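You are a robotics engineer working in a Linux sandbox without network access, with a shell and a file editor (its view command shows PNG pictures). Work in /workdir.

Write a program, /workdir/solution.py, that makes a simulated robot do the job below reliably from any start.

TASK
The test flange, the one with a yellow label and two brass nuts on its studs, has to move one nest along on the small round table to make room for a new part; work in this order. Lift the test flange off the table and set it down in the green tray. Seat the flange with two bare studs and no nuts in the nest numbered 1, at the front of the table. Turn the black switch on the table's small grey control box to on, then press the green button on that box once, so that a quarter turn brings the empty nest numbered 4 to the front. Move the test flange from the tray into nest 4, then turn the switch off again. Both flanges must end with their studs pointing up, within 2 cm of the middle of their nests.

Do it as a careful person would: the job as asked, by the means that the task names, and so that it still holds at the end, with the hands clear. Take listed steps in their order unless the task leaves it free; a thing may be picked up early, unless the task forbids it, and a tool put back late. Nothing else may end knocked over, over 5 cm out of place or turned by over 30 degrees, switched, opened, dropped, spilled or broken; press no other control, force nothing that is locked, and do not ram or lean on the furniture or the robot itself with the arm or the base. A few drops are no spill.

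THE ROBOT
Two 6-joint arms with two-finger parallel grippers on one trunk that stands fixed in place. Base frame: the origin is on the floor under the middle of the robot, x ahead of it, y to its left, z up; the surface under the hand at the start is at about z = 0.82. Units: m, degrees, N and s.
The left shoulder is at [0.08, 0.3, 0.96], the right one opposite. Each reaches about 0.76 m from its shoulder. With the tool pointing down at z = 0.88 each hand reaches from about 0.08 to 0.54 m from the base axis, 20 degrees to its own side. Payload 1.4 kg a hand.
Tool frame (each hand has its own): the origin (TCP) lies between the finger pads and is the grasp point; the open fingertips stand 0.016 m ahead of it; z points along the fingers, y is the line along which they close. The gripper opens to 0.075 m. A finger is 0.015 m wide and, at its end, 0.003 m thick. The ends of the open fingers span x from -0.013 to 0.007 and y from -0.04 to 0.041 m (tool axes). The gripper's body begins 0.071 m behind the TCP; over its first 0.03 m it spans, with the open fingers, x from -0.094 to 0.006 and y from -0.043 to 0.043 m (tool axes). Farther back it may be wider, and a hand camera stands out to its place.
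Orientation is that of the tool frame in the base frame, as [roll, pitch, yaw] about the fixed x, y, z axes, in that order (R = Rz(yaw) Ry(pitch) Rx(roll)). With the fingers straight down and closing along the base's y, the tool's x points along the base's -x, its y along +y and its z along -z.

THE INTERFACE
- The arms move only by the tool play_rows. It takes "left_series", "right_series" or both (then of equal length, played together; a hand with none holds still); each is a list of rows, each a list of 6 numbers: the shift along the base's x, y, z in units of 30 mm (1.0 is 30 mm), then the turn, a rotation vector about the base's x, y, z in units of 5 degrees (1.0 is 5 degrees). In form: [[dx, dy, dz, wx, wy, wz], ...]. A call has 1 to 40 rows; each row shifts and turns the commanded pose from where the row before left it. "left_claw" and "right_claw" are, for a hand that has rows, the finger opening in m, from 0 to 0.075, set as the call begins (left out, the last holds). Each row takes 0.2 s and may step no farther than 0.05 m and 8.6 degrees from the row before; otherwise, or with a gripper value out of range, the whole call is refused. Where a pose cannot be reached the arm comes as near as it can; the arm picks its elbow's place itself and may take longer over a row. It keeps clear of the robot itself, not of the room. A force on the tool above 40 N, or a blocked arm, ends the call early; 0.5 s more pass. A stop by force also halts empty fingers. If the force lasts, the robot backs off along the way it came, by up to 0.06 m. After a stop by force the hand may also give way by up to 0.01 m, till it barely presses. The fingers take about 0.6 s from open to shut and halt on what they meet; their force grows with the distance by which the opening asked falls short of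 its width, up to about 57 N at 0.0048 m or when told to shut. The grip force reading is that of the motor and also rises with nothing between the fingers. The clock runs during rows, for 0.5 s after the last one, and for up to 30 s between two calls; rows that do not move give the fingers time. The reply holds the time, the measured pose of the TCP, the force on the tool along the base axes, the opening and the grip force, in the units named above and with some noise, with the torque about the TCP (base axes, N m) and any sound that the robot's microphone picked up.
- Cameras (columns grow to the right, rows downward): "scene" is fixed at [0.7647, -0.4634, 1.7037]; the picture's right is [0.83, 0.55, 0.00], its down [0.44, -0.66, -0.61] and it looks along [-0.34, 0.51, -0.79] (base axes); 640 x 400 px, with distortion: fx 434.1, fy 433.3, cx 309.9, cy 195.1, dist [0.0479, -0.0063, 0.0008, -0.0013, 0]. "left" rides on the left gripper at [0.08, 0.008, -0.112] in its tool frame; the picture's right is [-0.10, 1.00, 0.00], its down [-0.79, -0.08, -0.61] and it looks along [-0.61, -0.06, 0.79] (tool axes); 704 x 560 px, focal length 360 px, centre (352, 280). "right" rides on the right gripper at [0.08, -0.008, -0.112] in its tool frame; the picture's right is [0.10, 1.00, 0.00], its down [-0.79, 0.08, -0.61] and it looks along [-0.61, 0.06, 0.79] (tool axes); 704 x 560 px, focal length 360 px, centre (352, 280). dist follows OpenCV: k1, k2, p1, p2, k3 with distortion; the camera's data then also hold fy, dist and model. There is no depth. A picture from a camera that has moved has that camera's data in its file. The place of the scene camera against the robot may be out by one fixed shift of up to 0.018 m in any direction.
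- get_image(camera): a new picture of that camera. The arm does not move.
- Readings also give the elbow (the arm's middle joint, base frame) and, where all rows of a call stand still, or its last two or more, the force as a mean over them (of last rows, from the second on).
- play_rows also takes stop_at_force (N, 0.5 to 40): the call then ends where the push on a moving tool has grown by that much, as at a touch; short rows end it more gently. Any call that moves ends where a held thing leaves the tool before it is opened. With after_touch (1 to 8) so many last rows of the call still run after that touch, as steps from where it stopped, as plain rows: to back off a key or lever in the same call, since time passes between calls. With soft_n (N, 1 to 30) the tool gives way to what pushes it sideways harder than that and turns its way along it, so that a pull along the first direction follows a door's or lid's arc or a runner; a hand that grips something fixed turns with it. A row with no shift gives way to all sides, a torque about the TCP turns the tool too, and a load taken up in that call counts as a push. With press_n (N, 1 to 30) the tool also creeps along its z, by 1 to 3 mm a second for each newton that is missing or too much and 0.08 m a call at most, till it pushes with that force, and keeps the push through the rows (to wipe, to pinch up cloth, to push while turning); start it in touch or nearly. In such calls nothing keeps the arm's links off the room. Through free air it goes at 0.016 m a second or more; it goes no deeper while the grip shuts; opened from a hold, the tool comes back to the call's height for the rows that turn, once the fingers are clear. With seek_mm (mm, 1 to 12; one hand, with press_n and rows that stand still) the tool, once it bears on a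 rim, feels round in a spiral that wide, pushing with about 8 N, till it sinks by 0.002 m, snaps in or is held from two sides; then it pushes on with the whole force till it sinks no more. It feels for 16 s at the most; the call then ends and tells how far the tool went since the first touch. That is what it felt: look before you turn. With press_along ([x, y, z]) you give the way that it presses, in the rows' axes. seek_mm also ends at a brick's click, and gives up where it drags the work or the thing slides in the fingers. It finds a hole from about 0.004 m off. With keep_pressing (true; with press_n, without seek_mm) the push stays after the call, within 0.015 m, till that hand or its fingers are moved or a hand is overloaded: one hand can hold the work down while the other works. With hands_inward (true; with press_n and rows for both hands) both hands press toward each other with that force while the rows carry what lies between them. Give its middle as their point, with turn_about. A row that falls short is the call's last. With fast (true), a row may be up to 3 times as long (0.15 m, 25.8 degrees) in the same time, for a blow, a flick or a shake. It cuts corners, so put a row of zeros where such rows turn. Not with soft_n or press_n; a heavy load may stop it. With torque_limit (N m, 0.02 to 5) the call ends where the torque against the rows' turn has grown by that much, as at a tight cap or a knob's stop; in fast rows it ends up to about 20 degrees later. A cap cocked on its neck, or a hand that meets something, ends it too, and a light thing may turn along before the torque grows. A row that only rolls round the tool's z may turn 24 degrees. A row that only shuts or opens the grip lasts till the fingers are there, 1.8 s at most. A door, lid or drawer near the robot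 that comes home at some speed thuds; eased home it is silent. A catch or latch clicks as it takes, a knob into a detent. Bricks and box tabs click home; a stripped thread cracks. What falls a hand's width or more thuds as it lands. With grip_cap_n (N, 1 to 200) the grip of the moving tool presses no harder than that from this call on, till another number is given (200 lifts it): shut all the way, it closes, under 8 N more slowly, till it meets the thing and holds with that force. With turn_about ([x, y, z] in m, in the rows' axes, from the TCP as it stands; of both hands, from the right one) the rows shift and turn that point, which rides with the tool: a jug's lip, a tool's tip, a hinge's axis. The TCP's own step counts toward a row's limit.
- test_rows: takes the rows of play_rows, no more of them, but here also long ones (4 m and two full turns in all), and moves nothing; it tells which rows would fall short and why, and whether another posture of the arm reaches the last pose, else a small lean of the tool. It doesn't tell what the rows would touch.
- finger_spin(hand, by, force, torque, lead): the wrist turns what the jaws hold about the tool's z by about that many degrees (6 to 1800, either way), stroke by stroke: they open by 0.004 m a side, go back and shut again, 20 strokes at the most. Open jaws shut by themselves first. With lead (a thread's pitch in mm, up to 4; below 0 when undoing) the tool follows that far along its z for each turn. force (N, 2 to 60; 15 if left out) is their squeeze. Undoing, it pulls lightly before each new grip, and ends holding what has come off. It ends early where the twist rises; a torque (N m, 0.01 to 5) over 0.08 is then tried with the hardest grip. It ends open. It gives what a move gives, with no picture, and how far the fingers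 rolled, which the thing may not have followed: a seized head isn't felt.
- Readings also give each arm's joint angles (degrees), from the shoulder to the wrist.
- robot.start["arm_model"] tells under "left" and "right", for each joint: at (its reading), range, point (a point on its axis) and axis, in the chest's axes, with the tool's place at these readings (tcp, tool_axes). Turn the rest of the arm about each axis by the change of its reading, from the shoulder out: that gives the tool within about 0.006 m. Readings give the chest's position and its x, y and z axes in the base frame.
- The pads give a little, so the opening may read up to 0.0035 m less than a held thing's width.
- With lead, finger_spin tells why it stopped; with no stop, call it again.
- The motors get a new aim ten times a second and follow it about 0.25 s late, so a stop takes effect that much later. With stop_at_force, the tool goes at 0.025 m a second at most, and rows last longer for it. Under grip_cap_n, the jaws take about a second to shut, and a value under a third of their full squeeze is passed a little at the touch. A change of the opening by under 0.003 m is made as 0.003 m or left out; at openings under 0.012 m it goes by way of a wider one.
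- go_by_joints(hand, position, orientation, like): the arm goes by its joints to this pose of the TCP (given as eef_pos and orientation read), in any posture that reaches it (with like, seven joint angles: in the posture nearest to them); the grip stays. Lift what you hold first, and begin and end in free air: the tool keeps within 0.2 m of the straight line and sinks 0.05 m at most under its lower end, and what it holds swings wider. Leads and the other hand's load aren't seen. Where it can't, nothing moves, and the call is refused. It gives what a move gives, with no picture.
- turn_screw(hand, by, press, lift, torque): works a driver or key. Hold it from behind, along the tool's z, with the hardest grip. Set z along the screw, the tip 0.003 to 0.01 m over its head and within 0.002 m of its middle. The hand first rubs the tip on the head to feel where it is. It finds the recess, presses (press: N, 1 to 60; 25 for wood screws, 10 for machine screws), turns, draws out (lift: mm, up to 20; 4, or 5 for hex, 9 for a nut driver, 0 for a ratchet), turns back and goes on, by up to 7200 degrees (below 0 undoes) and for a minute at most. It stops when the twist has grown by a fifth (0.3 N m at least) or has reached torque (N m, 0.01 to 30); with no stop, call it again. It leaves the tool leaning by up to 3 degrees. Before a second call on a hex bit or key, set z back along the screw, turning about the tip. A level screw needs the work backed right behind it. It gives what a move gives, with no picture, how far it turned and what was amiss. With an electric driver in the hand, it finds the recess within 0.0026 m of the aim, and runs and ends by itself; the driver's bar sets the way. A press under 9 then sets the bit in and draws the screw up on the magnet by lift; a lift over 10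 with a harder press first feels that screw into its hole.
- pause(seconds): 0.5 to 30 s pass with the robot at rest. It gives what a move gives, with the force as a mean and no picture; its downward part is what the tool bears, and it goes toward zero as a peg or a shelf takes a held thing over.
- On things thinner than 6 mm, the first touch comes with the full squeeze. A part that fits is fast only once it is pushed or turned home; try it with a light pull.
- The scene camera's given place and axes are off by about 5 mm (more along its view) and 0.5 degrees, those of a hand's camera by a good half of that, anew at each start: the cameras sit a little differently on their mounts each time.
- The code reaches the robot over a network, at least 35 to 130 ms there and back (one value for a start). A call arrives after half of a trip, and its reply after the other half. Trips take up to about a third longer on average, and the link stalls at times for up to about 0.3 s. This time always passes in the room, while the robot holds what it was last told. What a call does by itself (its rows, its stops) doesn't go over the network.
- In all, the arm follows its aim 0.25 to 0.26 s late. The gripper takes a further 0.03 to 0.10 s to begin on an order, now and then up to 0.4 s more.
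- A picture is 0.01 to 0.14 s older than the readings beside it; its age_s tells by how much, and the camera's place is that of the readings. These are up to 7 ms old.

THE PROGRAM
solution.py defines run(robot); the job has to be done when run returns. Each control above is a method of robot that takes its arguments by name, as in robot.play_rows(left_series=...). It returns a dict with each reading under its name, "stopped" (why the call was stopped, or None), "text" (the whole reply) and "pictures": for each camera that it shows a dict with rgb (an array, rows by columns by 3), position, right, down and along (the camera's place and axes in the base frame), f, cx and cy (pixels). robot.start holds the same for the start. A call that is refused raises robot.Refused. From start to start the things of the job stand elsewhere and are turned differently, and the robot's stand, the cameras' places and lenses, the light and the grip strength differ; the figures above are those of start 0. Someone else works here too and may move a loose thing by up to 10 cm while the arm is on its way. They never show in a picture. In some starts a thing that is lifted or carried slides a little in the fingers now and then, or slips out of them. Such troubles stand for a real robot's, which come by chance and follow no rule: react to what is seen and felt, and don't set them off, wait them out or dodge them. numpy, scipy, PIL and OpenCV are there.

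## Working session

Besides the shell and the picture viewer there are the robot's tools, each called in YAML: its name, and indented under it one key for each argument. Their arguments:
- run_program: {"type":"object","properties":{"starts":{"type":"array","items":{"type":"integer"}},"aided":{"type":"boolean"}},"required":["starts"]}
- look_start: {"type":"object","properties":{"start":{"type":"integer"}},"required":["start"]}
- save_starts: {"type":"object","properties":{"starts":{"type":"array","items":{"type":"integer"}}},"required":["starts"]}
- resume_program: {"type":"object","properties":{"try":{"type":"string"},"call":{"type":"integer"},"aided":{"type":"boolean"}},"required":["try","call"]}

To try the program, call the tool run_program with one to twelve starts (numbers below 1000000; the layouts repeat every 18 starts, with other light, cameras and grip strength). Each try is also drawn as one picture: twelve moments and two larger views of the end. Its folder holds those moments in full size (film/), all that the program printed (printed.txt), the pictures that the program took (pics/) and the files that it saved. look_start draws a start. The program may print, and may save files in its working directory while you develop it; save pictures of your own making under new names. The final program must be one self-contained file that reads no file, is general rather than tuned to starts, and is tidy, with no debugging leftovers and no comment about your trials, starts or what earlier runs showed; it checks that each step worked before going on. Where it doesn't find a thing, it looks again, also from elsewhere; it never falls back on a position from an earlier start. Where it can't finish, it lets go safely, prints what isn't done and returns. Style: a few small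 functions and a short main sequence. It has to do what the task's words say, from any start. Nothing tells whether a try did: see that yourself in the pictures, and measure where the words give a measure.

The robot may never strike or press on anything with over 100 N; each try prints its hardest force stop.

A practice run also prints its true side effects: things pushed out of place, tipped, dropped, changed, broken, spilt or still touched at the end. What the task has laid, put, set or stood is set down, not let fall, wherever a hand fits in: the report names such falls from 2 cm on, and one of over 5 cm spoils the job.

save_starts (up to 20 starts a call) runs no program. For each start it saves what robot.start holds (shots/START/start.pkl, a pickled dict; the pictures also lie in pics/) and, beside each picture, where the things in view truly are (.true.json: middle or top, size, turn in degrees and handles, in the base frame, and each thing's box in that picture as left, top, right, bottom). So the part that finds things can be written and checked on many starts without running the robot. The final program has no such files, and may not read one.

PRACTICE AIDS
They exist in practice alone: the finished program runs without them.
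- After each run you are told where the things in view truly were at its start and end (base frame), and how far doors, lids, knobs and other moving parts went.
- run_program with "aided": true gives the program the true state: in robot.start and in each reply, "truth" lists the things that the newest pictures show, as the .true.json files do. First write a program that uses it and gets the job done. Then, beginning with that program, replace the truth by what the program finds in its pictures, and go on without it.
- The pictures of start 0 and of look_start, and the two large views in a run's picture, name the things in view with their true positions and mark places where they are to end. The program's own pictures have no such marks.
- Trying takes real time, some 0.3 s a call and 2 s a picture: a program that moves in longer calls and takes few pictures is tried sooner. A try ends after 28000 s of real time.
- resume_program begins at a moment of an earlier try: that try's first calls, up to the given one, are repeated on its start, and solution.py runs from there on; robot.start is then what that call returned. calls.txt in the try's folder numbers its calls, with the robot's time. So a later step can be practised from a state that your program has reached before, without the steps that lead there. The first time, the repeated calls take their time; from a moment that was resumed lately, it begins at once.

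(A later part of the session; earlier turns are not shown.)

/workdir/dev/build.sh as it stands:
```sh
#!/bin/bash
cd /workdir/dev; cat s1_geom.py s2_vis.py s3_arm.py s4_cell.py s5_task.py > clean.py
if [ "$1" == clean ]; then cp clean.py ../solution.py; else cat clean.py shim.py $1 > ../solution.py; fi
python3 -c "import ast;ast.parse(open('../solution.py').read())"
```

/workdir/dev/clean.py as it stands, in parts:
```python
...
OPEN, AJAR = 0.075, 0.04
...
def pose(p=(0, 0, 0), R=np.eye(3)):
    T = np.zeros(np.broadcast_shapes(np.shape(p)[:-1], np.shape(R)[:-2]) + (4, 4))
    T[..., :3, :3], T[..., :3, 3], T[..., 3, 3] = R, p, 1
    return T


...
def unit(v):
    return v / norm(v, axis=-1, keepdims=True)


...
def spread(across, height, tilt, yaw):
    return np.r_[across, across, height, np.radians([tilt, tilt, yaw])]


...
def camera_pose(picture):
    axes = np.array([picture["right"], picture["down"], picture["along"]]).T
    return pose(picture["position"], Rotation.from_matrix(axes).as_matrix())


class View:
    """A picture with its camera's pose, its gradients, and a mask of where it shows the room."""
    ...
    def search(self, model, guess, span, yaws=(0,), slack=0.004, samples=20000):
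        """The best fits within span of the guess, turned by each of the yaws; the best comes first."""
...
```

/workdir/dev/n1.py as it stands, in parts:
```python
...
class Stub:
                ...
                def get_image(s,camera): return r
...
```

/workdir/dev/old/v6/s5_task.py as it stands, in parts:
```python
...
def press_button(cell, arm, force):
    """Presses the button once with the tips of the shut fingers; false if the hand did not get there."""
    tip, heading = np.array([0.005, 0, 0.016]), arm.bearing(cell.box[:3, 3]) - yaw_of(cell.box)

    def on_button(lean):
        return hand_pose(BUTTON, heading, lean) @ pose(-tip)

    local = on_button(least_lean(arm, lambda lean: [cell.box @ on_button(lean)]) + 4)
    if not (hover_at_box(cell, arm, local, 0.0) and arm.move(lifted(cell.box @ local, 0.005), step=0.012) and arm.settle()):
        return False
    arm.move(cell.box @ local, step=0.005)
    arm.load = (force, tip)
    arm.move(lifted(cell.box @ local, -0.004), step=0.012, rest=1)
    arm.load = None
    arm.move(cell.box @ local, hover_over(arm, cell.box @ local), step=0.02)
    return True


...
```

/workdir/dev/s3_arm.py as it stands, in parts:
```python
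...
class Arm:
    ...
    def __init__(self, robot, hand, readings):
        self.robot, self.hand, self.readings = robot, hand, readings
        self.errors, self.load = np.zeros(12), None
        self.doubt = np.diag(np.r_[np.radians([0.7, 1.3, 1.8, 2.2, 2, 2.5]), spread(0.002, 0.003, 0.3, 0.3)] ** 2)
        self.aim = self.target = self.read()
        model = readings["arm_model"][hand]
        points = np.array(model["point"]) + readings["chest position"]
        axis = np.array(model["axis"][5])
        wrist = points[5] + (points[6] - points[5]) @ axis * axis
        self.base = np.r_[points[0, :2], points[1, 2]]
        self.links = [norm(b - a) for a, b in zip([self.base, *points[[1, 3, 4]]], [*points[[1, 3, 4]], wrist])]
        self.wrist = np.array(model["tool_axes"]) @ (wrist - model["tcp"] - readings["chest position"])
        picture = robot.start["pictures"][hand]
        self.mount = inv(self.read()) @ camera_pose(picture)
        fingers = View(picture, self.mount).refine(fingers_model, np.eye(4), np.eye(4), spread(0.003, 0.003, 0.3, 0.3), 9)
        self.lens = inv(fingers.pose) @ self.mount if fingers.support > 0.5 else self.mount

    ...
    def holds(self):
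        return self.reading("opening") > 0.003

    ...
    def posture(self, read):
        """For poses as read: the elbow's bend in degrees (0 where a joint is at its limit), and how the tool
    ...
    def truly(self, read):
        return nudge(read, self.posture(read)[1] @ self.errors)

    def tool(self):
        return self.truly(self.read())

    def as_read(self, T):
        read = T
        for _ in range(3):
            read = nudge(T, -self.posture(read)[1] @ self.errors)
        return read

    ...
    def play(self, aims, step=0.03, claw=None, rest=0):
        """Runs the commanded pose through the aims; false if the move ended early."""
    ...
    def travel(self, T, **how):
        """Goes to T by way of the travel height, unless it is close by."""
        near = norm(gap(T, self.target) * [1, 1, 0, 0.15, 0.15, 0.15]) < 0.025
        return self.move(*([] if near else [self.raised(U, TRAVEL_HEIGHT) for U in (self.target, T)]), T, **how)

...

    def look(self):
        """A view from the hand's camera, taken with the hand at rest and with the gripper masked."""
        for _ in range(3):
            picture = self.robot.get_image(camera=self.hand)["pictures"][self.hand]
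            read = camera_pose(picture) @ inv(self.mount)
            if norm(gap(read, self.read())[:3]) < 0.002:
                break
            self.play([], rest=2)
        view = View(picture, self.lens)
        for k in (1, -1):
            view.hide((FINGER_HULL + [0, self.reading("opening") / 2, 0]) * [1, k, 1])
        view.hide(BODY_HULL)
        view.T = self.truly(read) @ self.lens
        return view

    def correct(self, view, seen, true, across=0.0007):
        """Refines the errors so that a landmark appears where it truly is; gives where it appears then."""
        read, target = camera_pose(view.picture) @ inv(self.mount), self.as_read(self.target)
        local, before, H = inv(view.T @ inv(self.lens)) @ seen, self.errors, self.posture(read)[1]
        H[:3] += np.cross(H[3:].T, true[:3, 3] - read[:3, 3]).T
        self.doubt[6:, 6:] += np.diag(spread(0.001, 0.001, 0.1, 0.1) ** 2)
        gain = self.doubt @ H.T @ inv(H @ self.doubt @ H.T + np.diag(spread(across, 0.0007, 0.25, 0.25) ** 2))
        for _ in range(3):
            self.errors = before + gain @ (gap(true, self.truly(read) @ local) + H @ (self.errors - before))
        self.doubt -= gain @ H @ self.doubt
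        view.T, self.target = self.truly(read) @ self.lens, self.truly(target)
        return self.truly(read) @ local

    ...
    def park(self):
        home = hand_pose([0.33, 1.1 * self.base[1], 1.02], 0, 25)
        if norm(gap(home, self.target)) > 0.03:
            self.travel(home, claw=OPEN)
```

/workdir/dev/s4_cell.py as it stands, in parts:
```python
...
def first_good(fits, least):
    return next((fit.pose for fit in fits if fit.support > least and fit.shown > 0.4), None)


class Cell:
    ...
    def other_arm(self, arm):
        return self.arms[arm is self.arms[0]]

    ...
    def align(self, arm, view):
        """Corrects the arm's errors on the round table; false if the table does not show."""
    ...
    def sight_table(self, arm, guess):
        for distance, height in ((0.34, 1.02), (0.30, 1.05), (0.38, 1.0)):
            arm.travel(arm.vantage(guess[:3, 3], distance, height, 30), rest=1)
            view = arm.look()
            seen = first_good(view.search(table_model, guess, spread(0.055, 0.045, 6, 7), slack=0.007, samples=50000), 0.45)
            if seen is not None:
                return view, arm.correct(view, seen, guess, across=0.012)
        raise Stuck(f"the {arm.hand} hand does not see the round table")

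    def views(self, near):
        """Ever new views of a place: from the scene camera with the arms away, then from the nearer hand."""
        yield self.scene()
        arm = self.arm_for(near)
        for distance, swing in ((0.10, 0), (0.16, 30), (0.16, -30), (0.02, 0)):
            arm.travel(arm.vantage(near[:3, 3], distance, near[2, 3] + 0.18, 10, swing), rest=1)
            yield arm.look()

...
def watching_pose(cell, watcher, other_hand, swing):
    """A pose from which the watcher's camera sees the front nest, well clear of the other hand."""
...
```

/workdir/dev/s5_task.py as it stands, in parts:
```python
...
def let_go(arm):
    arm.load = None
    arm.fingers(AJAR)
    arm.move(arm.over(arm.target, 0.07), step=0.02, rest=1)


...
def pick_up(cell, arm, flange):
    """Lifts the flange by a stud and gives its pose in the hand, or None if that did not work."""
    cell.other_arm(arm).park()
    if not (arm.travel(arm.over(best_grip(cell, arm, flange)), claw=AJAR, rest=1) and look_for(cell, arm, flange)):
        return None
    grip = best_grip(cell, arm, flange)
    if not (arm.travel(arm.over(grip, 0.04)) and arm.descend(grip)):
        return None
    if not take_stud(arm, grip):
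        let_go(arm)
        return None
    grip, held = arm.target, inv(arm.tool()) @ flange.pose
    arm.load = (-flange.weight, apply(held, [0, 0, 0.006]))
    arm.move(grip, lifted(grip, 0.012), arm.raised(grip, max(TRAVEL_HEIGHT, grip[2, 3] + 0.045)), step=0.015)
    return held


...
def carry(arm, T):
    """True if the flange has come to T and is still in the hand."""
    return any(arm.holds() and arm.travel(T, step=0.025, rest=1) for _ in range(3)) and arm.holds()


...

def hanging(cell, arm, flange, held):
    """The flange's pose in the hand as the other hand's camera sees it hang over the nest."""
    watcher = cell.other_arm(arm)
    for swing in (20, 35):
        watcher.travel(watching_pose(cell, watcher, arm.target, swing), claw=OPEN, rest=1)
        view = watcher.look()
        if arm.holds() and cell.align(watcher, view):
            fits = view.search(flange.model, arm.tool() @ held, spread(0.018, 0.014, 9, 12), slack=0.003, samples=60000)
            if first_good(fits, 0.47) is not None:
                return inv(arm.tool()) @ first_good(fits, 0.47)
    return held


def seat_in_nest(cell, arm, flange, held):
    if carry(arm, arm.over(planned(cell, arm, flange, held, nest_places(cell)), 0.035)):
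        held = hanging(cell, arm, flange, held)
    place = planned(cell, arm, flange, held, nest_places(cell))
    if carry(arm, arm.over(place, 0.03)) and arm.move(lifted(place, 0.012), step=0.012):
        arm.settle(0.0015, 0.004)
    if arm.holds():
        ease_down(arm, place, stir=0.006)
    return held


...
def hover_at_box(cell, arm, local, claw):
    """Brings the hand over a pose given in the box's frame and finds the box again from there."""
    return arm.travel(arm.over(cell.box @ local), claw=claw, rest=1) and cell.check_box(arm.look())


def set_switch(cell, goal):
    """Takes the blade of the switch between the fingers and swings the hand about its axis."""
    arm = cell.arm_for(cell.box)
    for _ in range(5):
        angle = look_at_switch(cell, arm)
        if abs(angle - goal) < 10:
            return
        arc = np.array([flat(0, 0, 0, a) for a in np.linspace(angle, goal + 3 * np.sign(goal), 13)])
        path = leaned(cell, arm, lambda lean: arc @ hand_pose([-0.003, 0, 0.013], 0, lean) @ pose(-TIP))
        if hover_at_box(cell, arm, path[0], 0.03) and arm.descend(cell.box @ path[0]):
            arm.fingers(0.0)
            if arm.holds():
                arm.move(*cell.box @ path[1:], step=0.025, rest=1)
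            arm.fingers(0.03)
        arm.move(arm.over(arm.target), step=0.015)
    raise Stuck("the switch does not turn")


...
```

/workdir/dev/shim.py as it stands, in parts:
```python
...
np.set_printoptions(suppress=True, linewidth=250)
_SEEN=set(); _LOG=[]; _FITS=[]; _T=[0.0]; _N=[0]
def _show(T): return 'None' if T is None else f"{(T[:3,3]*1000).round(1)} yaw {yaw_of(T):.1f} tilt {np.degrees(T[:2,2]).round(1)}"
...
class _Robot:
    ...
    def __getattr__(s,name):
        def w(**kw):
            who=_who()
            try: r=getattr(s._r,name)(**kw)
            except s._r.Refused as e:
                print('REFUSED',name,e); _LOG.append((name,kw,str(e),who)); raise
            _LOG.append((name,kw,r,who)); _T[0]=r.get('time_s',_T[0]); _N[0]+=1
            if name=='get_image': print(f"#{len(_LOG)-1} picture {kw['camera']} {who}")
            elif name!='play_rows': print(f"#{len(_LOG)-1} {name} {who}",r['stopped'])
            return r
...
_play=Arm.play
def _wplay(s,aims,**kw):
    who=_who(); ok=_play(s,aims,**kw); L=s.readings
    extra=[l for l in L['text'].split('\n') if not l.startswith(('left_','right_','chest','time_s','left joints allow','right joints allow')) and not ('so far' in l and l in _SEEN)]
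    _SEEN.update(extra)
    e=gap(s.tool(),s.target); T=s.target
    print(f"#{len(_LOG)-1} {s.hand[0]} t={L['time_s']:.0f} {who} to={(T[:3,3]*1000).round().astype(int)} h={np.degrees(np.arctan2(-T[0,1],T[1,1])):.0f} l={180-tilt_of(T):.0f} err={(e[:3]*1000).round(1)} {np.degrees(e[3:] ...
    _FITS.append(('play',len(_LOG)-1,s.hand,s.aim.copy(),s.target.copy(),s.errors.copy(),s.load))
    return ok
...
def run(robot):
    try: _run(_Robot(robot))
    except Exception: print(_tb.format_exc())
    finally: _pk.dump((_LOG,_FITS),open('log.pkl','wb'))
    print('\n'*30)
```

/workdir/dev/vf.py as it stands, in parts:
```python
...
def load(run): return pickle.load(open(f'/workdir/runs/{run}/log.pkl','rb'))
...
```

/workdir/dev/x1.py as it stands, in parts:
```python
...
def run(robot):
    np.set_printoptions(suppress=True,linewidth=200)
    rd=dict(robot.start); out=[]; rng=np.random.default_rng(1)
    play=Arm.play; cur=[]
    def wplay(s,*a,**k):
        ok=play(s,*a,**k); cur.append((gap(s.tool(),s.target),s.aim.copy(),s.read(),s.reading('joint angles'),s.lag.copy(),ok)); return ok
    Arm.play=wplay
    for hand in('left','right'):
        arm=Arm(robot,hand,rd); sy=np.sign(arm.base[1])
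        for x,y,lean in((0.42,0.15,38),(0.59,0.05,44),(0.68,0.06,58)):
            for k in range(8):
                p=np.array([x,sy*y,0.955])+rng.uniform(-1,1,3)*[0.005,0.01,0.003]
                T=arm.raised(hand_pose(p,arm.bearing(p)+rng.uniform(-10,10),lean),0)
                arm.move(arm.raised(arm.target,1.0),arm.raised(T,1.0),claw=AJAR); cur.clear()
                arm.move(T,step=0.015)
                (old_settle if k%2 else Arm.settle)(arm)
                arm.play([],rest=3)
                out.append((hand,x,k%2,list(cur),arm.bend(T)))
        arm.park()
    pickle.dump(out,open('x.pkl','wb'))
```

```bash
cd /workdir; for s in 0 17 3 8 12; do echo "== $s"; grep -E 'descend|settle|fingers<(take|set_sw)|press_button' runs/008_start$s/printed.txt | grep -v picture| sed -E 's/ to=.* err=\[([^]]*)\].* op=([0-9.]*).*/ \1 op \2/' | awk '{ if ($4 ~ /^settle/) printf(" > %s,%s,%s",$5,$6,$7); else printf("\n%s %s %s  %s,%s,%s op %s",$1,$2,$4,$5,$6,$7,$9) }' | cut -c1-200; echo; done; python3 - <<'EOF'
import pickle
L,F=pickle.load(open('/workdir/runs/008_start17/log.pkl','rb'))
for i in (110,111,112,113): print(L[i][2]['right_joint angles'],L[i][2]['right_orientation'])
print(L[0][2]['arm_model']['right']['range'])
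EOF
```

```text
== 0

#12 l move<descend<pick_up  -1.4,0.3,-4.8 op 40.0
#13 l fingers<take_stud<pick_up  -0.4,2.1,0.3 op 15.8
#14 l fingers<take_stud<pick_up  -0.6,2.3,-0.4 op 39.8 > -0.9,-0.1,-2.9 > -0.1,-0.3,-0.7
#17 l fingers<take_stud<pick_up  1.,-0.6,0.7 op 8.5
#33 r move<descend<pick_up  0.6,1.4,4.9 op 40.0 > 0.,-0.4,0.8
#35 r fingers<take_stud<pick_up  0.3,-0.5,0.4 op 8.5 > 0.4,-0.3,-2.4
#53 r move<descend<pick_up  -2.2,0.8,-9.6 op 40.3 > 0.8,1.2,0.5
#55 r fingers<take_stud<pick_up  0.9,1.,0.4 op 8.3 > -0.7,0.5,-3.4
#73 r move<descend<pick_up  -0.6,2.1,9.2 op 40.3 > -0.2,1.,0.1
#75 r fingers<take_stud<pick_up  -0.7,1.1,-1.8 op 8.3 > 0.1,0.2,-3.6
#94 r move<descend<set_switch  0.,0.4,2.2 op 30.4 > 1.3,0.5,5.7 > -0.9,-0.8,-1.8
#97 r fingers<set_switch<<module>  -1.6,0.6,-1.8 op 8.8
#99 r fingers<set_switch<<module>  0.1,-1.3,0.4 op 30.1
#105 r move<descend<press_button  1.3,3.3,7.4 op 0.0 > 0.6,-0.2,0.7
#107 r press_button<index_table<<module>  -2.9,0.6,-24.7 op 0.0
#108 r move<press_button<index_table  -0.8,1.7,-9. op 0.0
#115 l move<descend<pick_up  1.7,4.4,5.2 op 40.0 > -0.4,-0.9,1.7
#117 l fingers<take_stud<pick_up  -0.3,-0.5,1.7 op 8.3 > -0.4,1.5,-1.6 > 0.1,-0.1,-3.2
#137 r move<descend<set_switch  0.1,1.,-4.2 op 30.1
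#138 r fingers<set_switch<<module>  -0.2,2.3,0.8 op 8.8
#140 r fingers<set_switch<<module>  0.,1.7,0.4 op 29.9

== 17

#12 l move<descend<pick_up  2.2,1.9,12.3 op 40.0 > -0.,0.9,2.5 > 0.4,0.4,-0.5
#15 l fingers<take_stud<pick_up  0.8,-0.1,-0.9 op 8.5
#36 r move<descend<pick_up  1.8,0.7,5.9 op 40.0 > 0.5,-0.4,0.5
#38 r fingers<take_stud<pick_up  0.6,0.1,0.7 op 8.4 > 0.9,-0.3,-7.1 > -0.6,-0.9,0.7
#63 r move<descend<set_switch  1.9,0.,10.3 op 30.6 > -0.7,-0.8,0.6
#65 r fingers<set_switch<<module>  -1.1,0.3,0.4 op 8.9
#67 r fingers<set_switch<<module>  -1.9,2.2,2.4 op 30.4
#73 r move<descend<press_button  -1.,-0.3,-5.3 op 0.0
#74 r press_button<index_table<<module>  -1.8,-0.4,-24.6 op 0.0
#75 r move<press_button<index_table  -1.3,0.4,10. op 0.0
#82 l move<descend<pick_up  -0.,-1.7,4.1 op 39.5 > -1.6,-1.1,0.4
#84 l fingers<take_stud<pick_up  -1.7,0.2,-1.2 op 8.5 > 0.3,-0.2,0.1
#108 r move<descend<set_switch  -2.1,-0.4,-5.1 op 30.2 > 0.1,0.6,-0.5
#110 r fingers<set_switch<<module>  1.6,2.1,-0.6 op 8.9
#113 go_by_joints None  ,, op 
#113 r fingers<set_switch<<module>  -2.1,-0.1,-8.3 op 29.9

== 3

#12 l move<descend<pick_up  0.2,2.9,-10.6 op 40.0 > 0.2,-0.5,-0.2
#14 l fingers<take_stud<pick_up  -0.4,-0.7,-0.7 op 8.4
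#25 l move<descend<pick_up  -1.5,1.8,-8.6 op 40.0 > 1.1,0.3,-0.8
#27 l fingers<take_stud<pick_up  0.1,0.1,-0.7 op 8.4
#43 r move<descend<pick_up  4.1,-0.3,4.1 op 40.0 > 0.6,-0.1,1.4
#45 r fingers<take_stud<pick_up  0.3,0.3,1. op 8.4 > 1.,-0.6,-4.7 > 0.5,-0.,-5.3 > 0.5,-0.2,4.4 > -0.6,-0.3,-2.9
#67 r move<descend<set_switch  4.3,-0.5,8.1 op 29.6 > -0.1,0.2,-0.6
#69 r fingers<set_switch<<module>  -0.4,1.2,-1.1 op 9.0
#71 r fingers<set_switch<<module>  2.5,2.3,1.7 op 29.9
#77 r move<descend<press_button  3.7,-0.7,2.2 op 0.0 > -1.,-1.1,-6.7 > -1.6,0.7,-5.1 > 1.1,0.1,-0.1
#81 r press_button<index_table<<module>  1.5,-0.2,-23.7 op 0.0
#82 r move<press_button<index_table  3.1,-1.,-6.1 op 0.0
#89 l move<descend<pick_up  1.5,-1.1,4. op 40.0 > -0.3,-0.,1.
#91 l fingers<take_stud<pick_up  -0.4,-0.1,-0. op 8.1 > -1.,0.6,-4.9 > -0.1,0.3,-1.2
#111 r move<descend<set_switch  3.9,-0.7,0.6 op 30.2 > -0.2,-0.5,-4. > -0.8,-0.6,-4.5 > -0.3,-0.2,2.4 > -0.6,-0.2,5. > 0.9,-0.1,7.3 > 0.3,1.3,2.4
#118 r fingers<set_switch<<module>  0.3,0.8,2.2 op 8.7
#120 r fingers<set_switch<<module>  3.,-3.,2.7 op 29.6

== 8

#12 l move<descend<pick_up  0.8,1.9,8.9 op 40.0 > -0.6,0.1,2.1 > 0.3,-0.5,-3.9 > 0.3,-0.3,-3.9 > 0.3,-0.5,4.7 > -2.,0.2,-4.5 > 0.1,-0.2,-3.9
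#19 l fingers<take_stud<pick_up  -0.,-0.2,-4.3 op 15.9
#20 l fingers<take_stud<pick_up  -0.,-0.2,-4.2 op 40.0 > 1.2,0.4,0.7
#22 l fingers<take_stud<pick_up  1.1,0.2,0.5 op 8.4
#38 r move<descend<pick_up  1.8,1.8,4.3 op 40.0 > -0.8,0.7,0.6
#40 r fingers<take_stud<pick_up  -0.5,0.2,0.4 op 8.4 > -0.8,0.4,-5.7 > 0.5,-1.,-0.9
#60 r move<descend<set_switch  -0.6,1.1,6. op 30.2 > -0.2,0.8,3.4 > 0.2,0.3,0.6
#63 r fingers<set_switch<<module>  0.6,-0.1,0.1 op 8.9
#65 r fingers<set_switch<<module>  -2.3,3.8,0.9 op 29.7
#71 r move<descend<press_button  0.2,-0.2,7. op 0.0 > 0.2,0.6,-0.5
#73 r press_button<index_table<<module>  -3.2,-0.2,-23.8 op 0.0
#74 r move<press_button<index_table  -1.9,-0.3,-9. op 0.0
#81 l move<descend<pick_up  1.6,1.,3.2 op 40.0 > -0.9,0.3,0.4
#83 l fingers<take_stud<pick_up  0.2,-0.1,0.8 op 8.4 > 0.3,1.3,-3.6
#102 r move<descend<set_switch  1.2,-1.3,6.7 op 30.2 > -1.2,0.4,3. > 0.2,-0.2,-1.1
#105 r fingers<set_switch<<module>  0.4,0.2,-1.6 op 8.9
#107 r fingers<set_switch<<module>  1.5,-3.1,-2. op 29.7

== 12

#12 l move<descend<pick_up  -0.2,0.3,5.1 op 39.9 > -0.2,0.1,3.6 > 0.2,1.,0.4
#15 l fingers<take_stud<pick_up  0.4,0.5,0.9 op 8.6
#36 r move<descend<pick_up  0.8,-0.7,3.3 op 39.9 > 0.2,-1.3,1.
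#38 r fingers<take_stud<pick_up  -0.,-0.4,1.3 op 8.3 > -0.9,-1.,-6.6 > 0.,0.3,-3.
#68 r move<descend<set_switch  -0.7,0.5,8. op 30.4 > -0.3,-0.9,1.5
#70 r fingers<set_switch<<module>  -0.2,-0.9,1.5 op 8.9
#72 r fingers<set_switch<<module>  0.7,4.3,4.8 op 30.0
#78 r move<descend<press_button  -0.5,-1.9,6.1 op 0.0 > 1.1,0.5,1.8
#80 r press_button<index_table<<module>  -2.2,-0.6,-25.6 op 0.0
#81 r move<press_button<index_table  -0.9,-0.8,-1. op 0.0
#88 l move<descend<pick_up  1.5,-1.5,4.9 op 39.9 > 0.2,0.8,0.3
#90 l fingers<take_stud<pick_up  0.4,0.5,0.6 op 8.3 > -0.2,1.2,-8.8 > -0.2,0.2,3.4
#120 r move<descend<set_switch  -2.4,-0.4,9.7 op 30.4 > 0.6,0.4,1.4
#122 r fingers<set_switch<<module>  2.1,1.8,1.2 op 8.9
#124 r fingers<set_switch<<module>  -2.8,-1.3,-0.9 op 29.7

[18.6, 53.1, 0.0, 53.9, 43.8, 127.7, 52.3] [175.2, 46.1, 134.2]
[3.0, 44.1, 0.0, 72.5, 23.7, 59.9, -30.5] [179.4, 48.3, -135.6]
[3.1, 44.1, 0.0, 72.5, 23.5, 60.1, -30.2] [179.2, 48.3, -136.0]
[3.1, 44.0, 0.0, 70.7, 26.3, 60.1, -30.1] [178.4, 47.7, -136.7]
[[-148.0, 173.0], [-88.0, 118.0], [0.0, 0.0], [2.0, 175.0], [-88.0, 88.0], [2.0, 178.0], [-118.0, 118.0]]
```

```bash
cd /workdir; grep -v '^$' runs/008_start3/printed.txt | cut -c1-250 | sed -n '/^#12 /,/^#33 /p'; grep -l "left the tool" runs/*/printed.txt; grep -c "left the tool" runs/008*/printed.txt
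```

```text
#12 l t=33 move<descend<pick_up to=[660  35 925] h=-20 l=52 err=[  0.2   2.9 -10.6] [ 1.   0.8 -0. ] op=40.0   
#13 l t=34 settle<descend<pick_up to=[660  35 919] h=-20 l=52 err=[ 0.2 -0.5 -0.2] [-0.3  0.   0. ] op=40.0   
#14 l t=35 fingers<take_stud<pick_up to=[660  35 919] h=-20 l=52 err=[-0.4 -0.7 -0.7] [-0.1  0.1  0.1] op=8.4   
#16 go_by_joints recover<move<pick_up None
#16 l t=38 move<pick_up<transfer to=[ 663   34 1009] h=-20 l=57 err=[  1.    0.5 -14.5] [0.5 1.2 0. ] op=0.0 EARLY  
#17 l t=40 fingers<let_go<transfer to=[ 663   34 1009] h=-20 l=57 err=[ 1.2  0.  -8.2] [0.3 0.7 0.1] op=40.0   
#18 l t=42 move<let_go<transfer to=[ 627   50 1079] h=-20 l=57 err=[  3.2  -0.4 -12.6] [ 0.5  1.1 -0. ] op=40.0   
#19 picture left look_for<transfer<<module>
     table_model@19 span=12 [765.5  25.8 889.6] yaw 0.3 tilt [-0.2  0.3] moved=[0. 1. 2.] q=[0.69 0.69] shown=0.51
     errors left [ 0.2  1.7 -2.4  2.9 -0.5  1.7] [ 0.6 -0.6  4. ] [-0.   0.2  0.1]
     test@19 span=15 [693.4 -28.6 900.4] yaw 91.2 tilt [-1.3  2.2] moved=[ 24. -16.  12.] q=[0.19 0.17 0.13] shown=0.49
     test@19 span=160 [ 840.6 -161.   820.5] yaw 22.4 tilt [-0.2 -0.1] moved=[ 171. -148.    1.] q=[0.28 0.28 0.24] shown=1.00
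     test@19 span=160 [ 766.1 -100.   888.6] yaw -0.1 tilt [ 0.1 -0.1] moved=[ 97. -87.   1.] q=[0.41 0.41 0.4 ] shown=1.00
#20 l t=50 move<travel<park to=[ 330  330 1020] h=-0 l=25 err=[ 3.2 -1.4  1. ] [-0.  -0.2  0. ] op=75.1   
#21 picture scene views<find<look_for
     test@21 span=160 [758.8 -77.  820.2] yaw 0.5 tilt [-0.  -0.1] moved=[ 89. -64.   0.] q=[0.35 0.34 0.33] shown=1.00
     test@21 span=160 [653.4   3.1 888.3] yaw 89.2 tilt [-0.1 -0.1] moved=[-16.  16.   0.] q=[0.45 0.45 0.39] shown=1.00
#22 l t=57 move<travel<pick_up to=[646  52 975] h=-20 l=48 err=[-1.4  2.6  1.6] [-0.2  0.2  0.5] op=40.0   
#23 picture left look_for<pick_up<transfer
     table_model@23 span=12 [764.3  24.6 886.6] yaw -0.2 tilt [-0.3  0.1] moved=[-1. -0. -1.] q=[0.59] shown=0.88
     errors left [ 0.2  1.7 -2.5  3.  -0.5  1.7] [-0.7 -0.5  3.9] [-0.1  0.3  0. ]
     test@23 span=15 [655.    1.6 890.8] yaw 88.3 tilt [-4.5  0.6] moved=[ 2. -1.  3.] q=[0.71 0.71 0.71] shown=1.00
#24 l t=60 move<travel<pick_up to=[652  49 962] h=-20 l=48 err=[-0.7  1.9 10.9] [-0.7 -0.5  0.3] op=40.0   
#25 l t=61 move<descend<pick_up to=[652  49 928] h=-20 l=48 err=[-1.5  1.8 -8.6] [0.1 1.3 0.3] op=40.0   
#26 l t=62 settle<descend<pick_up to=[652  49 922] h=-20 l=48 err=[ 1.1  0.3 -0.8] [ 0.1 -0.2 -0.1] op=40.0   
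#27 l t=63 fingers<take_stud<pick_up to=[652  49 922] h=-20 l=48 err=[ 0.1  0.1 -0.7] [ 0.1 -0.3 -0.2] op=8.4   
#28 l t=65 move<pick_up<transfer to=[649  50 967] h=-20 l=48 err=[-1.   0.7  6.5] [-0.2 -0.6 -0.1] op=8.4   
#29 l t=69 move<travel<carry to=[432 239 950] h=-11 l=44 err=[-2.3 -0.4 -0.5] [-0.1  0.4  0.2] op=8.4   
#30 picture left set_in_tray<transfer<<module>
     tray_model@30 span=15 [460.8 184.3 823.3] yaw 137.4 tilt [ 0.1 -0.7] moved=[11. -1.  3.] q=[0.64 0.64 0.64] shown=0.68
#31 l t=71 move<travel<carry to=[435 230 910] h=-11 l=44 err=[-0.8  1.8  3.9] [ 0.  -0.3 -0.2] op=8.4   
#32 l t=72 move<set_in_tray<transfer to=[435 230 867] h=-11 l=44 err=[0.3 1.5 3.7] [ 0.  -0.3 -0.2] op=8.4   
#33 l t=73 move<ease_down<set_in_tray to=[435 230 855] h=-11 l=44 err=[-0.5  1.5  3.5] [ 0.1 -0.2 -0.3] op=8.4   
runs/008_start0/printed.txt:0
runs/008_start12/printed.txt:0
runs/008_start17/printed.txt:0
runs/008_start3/printed.txt:0
runs/008_start5/printed.txt:0
runs/008_start8/printed.txt:0
```

```bash
cd /workdir/dev; python3 - <<'EOF'
s=open('s3_arm.py').read()
old=s[s.index('    def look(self)'):s.index('        view = View(picture, self.lens)')]
s=s.replace(old,'''    def look(self):
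        """A view from the hand's camera, taken with the hand at rest and with the gripper masked."""
        self.play([], rest=1)
        picture = self.robot.get_image(camera=self.hand)["pictures"][self.hand]
''')
s=s.replace("view.T = self.truly(read) @ self.lens\n        return view","view.T = self.tool() @ self.lens\n        return view")
s=s.replace('''        read, target = camera_pose(view.picture) @ inv(self.mount), self.as_read(self.target)
        local, before, H = inv(view.T @ inv(self.lens)) @ seen, self.errors, self.posture(read)[1]
''','''        tool, target = view.T @ inv(self.lens), self.as_read(self.target)
        read, local, before = self.as_read(tool), inv(tool) @ seen, self.errors
        H = self.posture(read)[1]
''')
s=s.replace('''        self.mount = inv(self.read()) @ camera_pose(picture)
        fingers = View(picture, self.mount)''','''        mount = inv(self.read()) @ camera_pose(picture)
        fingers = View(picture, mount)''').replace("inv(fingers.pose) @ self.mount if fingers.support > 0.5 else self.mount","inv(fingers.pose) @ mount if fingers.support > 0.5 else mount")
open('s3_arm.py','w').write(s)
s=open('s4_cell.py').read()
s=s.replace("height, 30), rest=1)","height, 30))").replace("10, swing), rest=1)","10, swing))")
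open('s4_cell.py','w').write(s)
s=open('s5_task.py').read()
s=s.replace("step=0.02, rest=1)","step=0.02)").replace("claw=AJAR, rest=1)","claw=AJAR)").replace("step=0.025, rest=1) for","step=0.025) for").replace("claw=OPEN, rest=1)","claw=OPEN)").replace("claw=claw, rest=1)","claw=claw)")
s=s.replace("goal + 3 * np.sign(goal)","goal + 1.5 * np.sign(goal)")
old=s[s.index('def hanging'):s.index('def seat_in_nest')]
s=s.replace(old,'''def hanging(cell, arm, flange, held):
    """The flange's pose in the hand as the other hand's camera sees it; along its line of sight that counts less."""
    watcher = cell.other_arm(arm)
    for swing in (20, 35):
        watcher.travel(watching_pose(cell, watcher, arm.target, swing), claw=OPEN)
        view, felt = watcher.look(), arm.tool() @ held
        if arm.holds() and cell.align(watcher, view):
            seen = first_good(view.search(flange.model, felt, spread(0.018, 0.014, 9, 12), slack=0.003, samples=60000), 0.47)
            if seen is not None:
                sight = unit(seen[:3, 3] - view.T[:3, 3])
                doubt = (felt - seen)[:2, 3] @ sight[:2] / (sight[:2] @ sight[:2])
                return inv(arm.tool()) @ pose(np.clip(0.55 * doubt, -0.005, 0.005) * sight) @ seen
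    return held


''')
open('s5_task.py','w').write(s)
s=open('shim.py').read()
s=s.replace("_SEEN=set();","""_OUT=open('log.txt','w'); _print=print
def print(*a):
    _print(*a,file=_OUT,flush=True)
    if str(a[0]).startswith(('Stopped','Traceback','NOTE')): _print(*a)
_SEEN=set();""")
s=s.replace("    print('\\n'*30)","")
s=s.replace("            if name=='get_image'","""            if r.get('stopped'): print(f"NOTE #{len(_LOG)-1} t={_T[0]:.0f} {who} {r['stopped'][:70]}")
            if name=='get_image'""")
s=s.replace("ok=_play(s,aims,**kw); L=s.readings","ok=_play(s,aims,**kw); L=s.readings\n    if ok and not aims and kw.get('rest')==1: return ok")
open('shim.py','w').write(s)
EOF
grep -n "rest=" s*.py; ./build.sh
```

```text
s3_arm.py:98:    def play(self, aims, step=0.03, claw=None, rest=0):
s3_arm.py:159:        return self.play([], claw=opening, rest=3)
s3_arm.py:163:        self.play([], rest=1)
s5_task.py:188:                arm.move(*cell.box @ path[1:], step=0.025, rest=1)
s5_task.py:201:        arm.play([touch, arm.aim_for(lifted(top, -0.004))], step=0.008, rest=1)
s5_task.py:209:        arm.travel(arm.vantage(cell.table[:3, 3], distance, height, 30), claw=OPEN, rest=8)
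```

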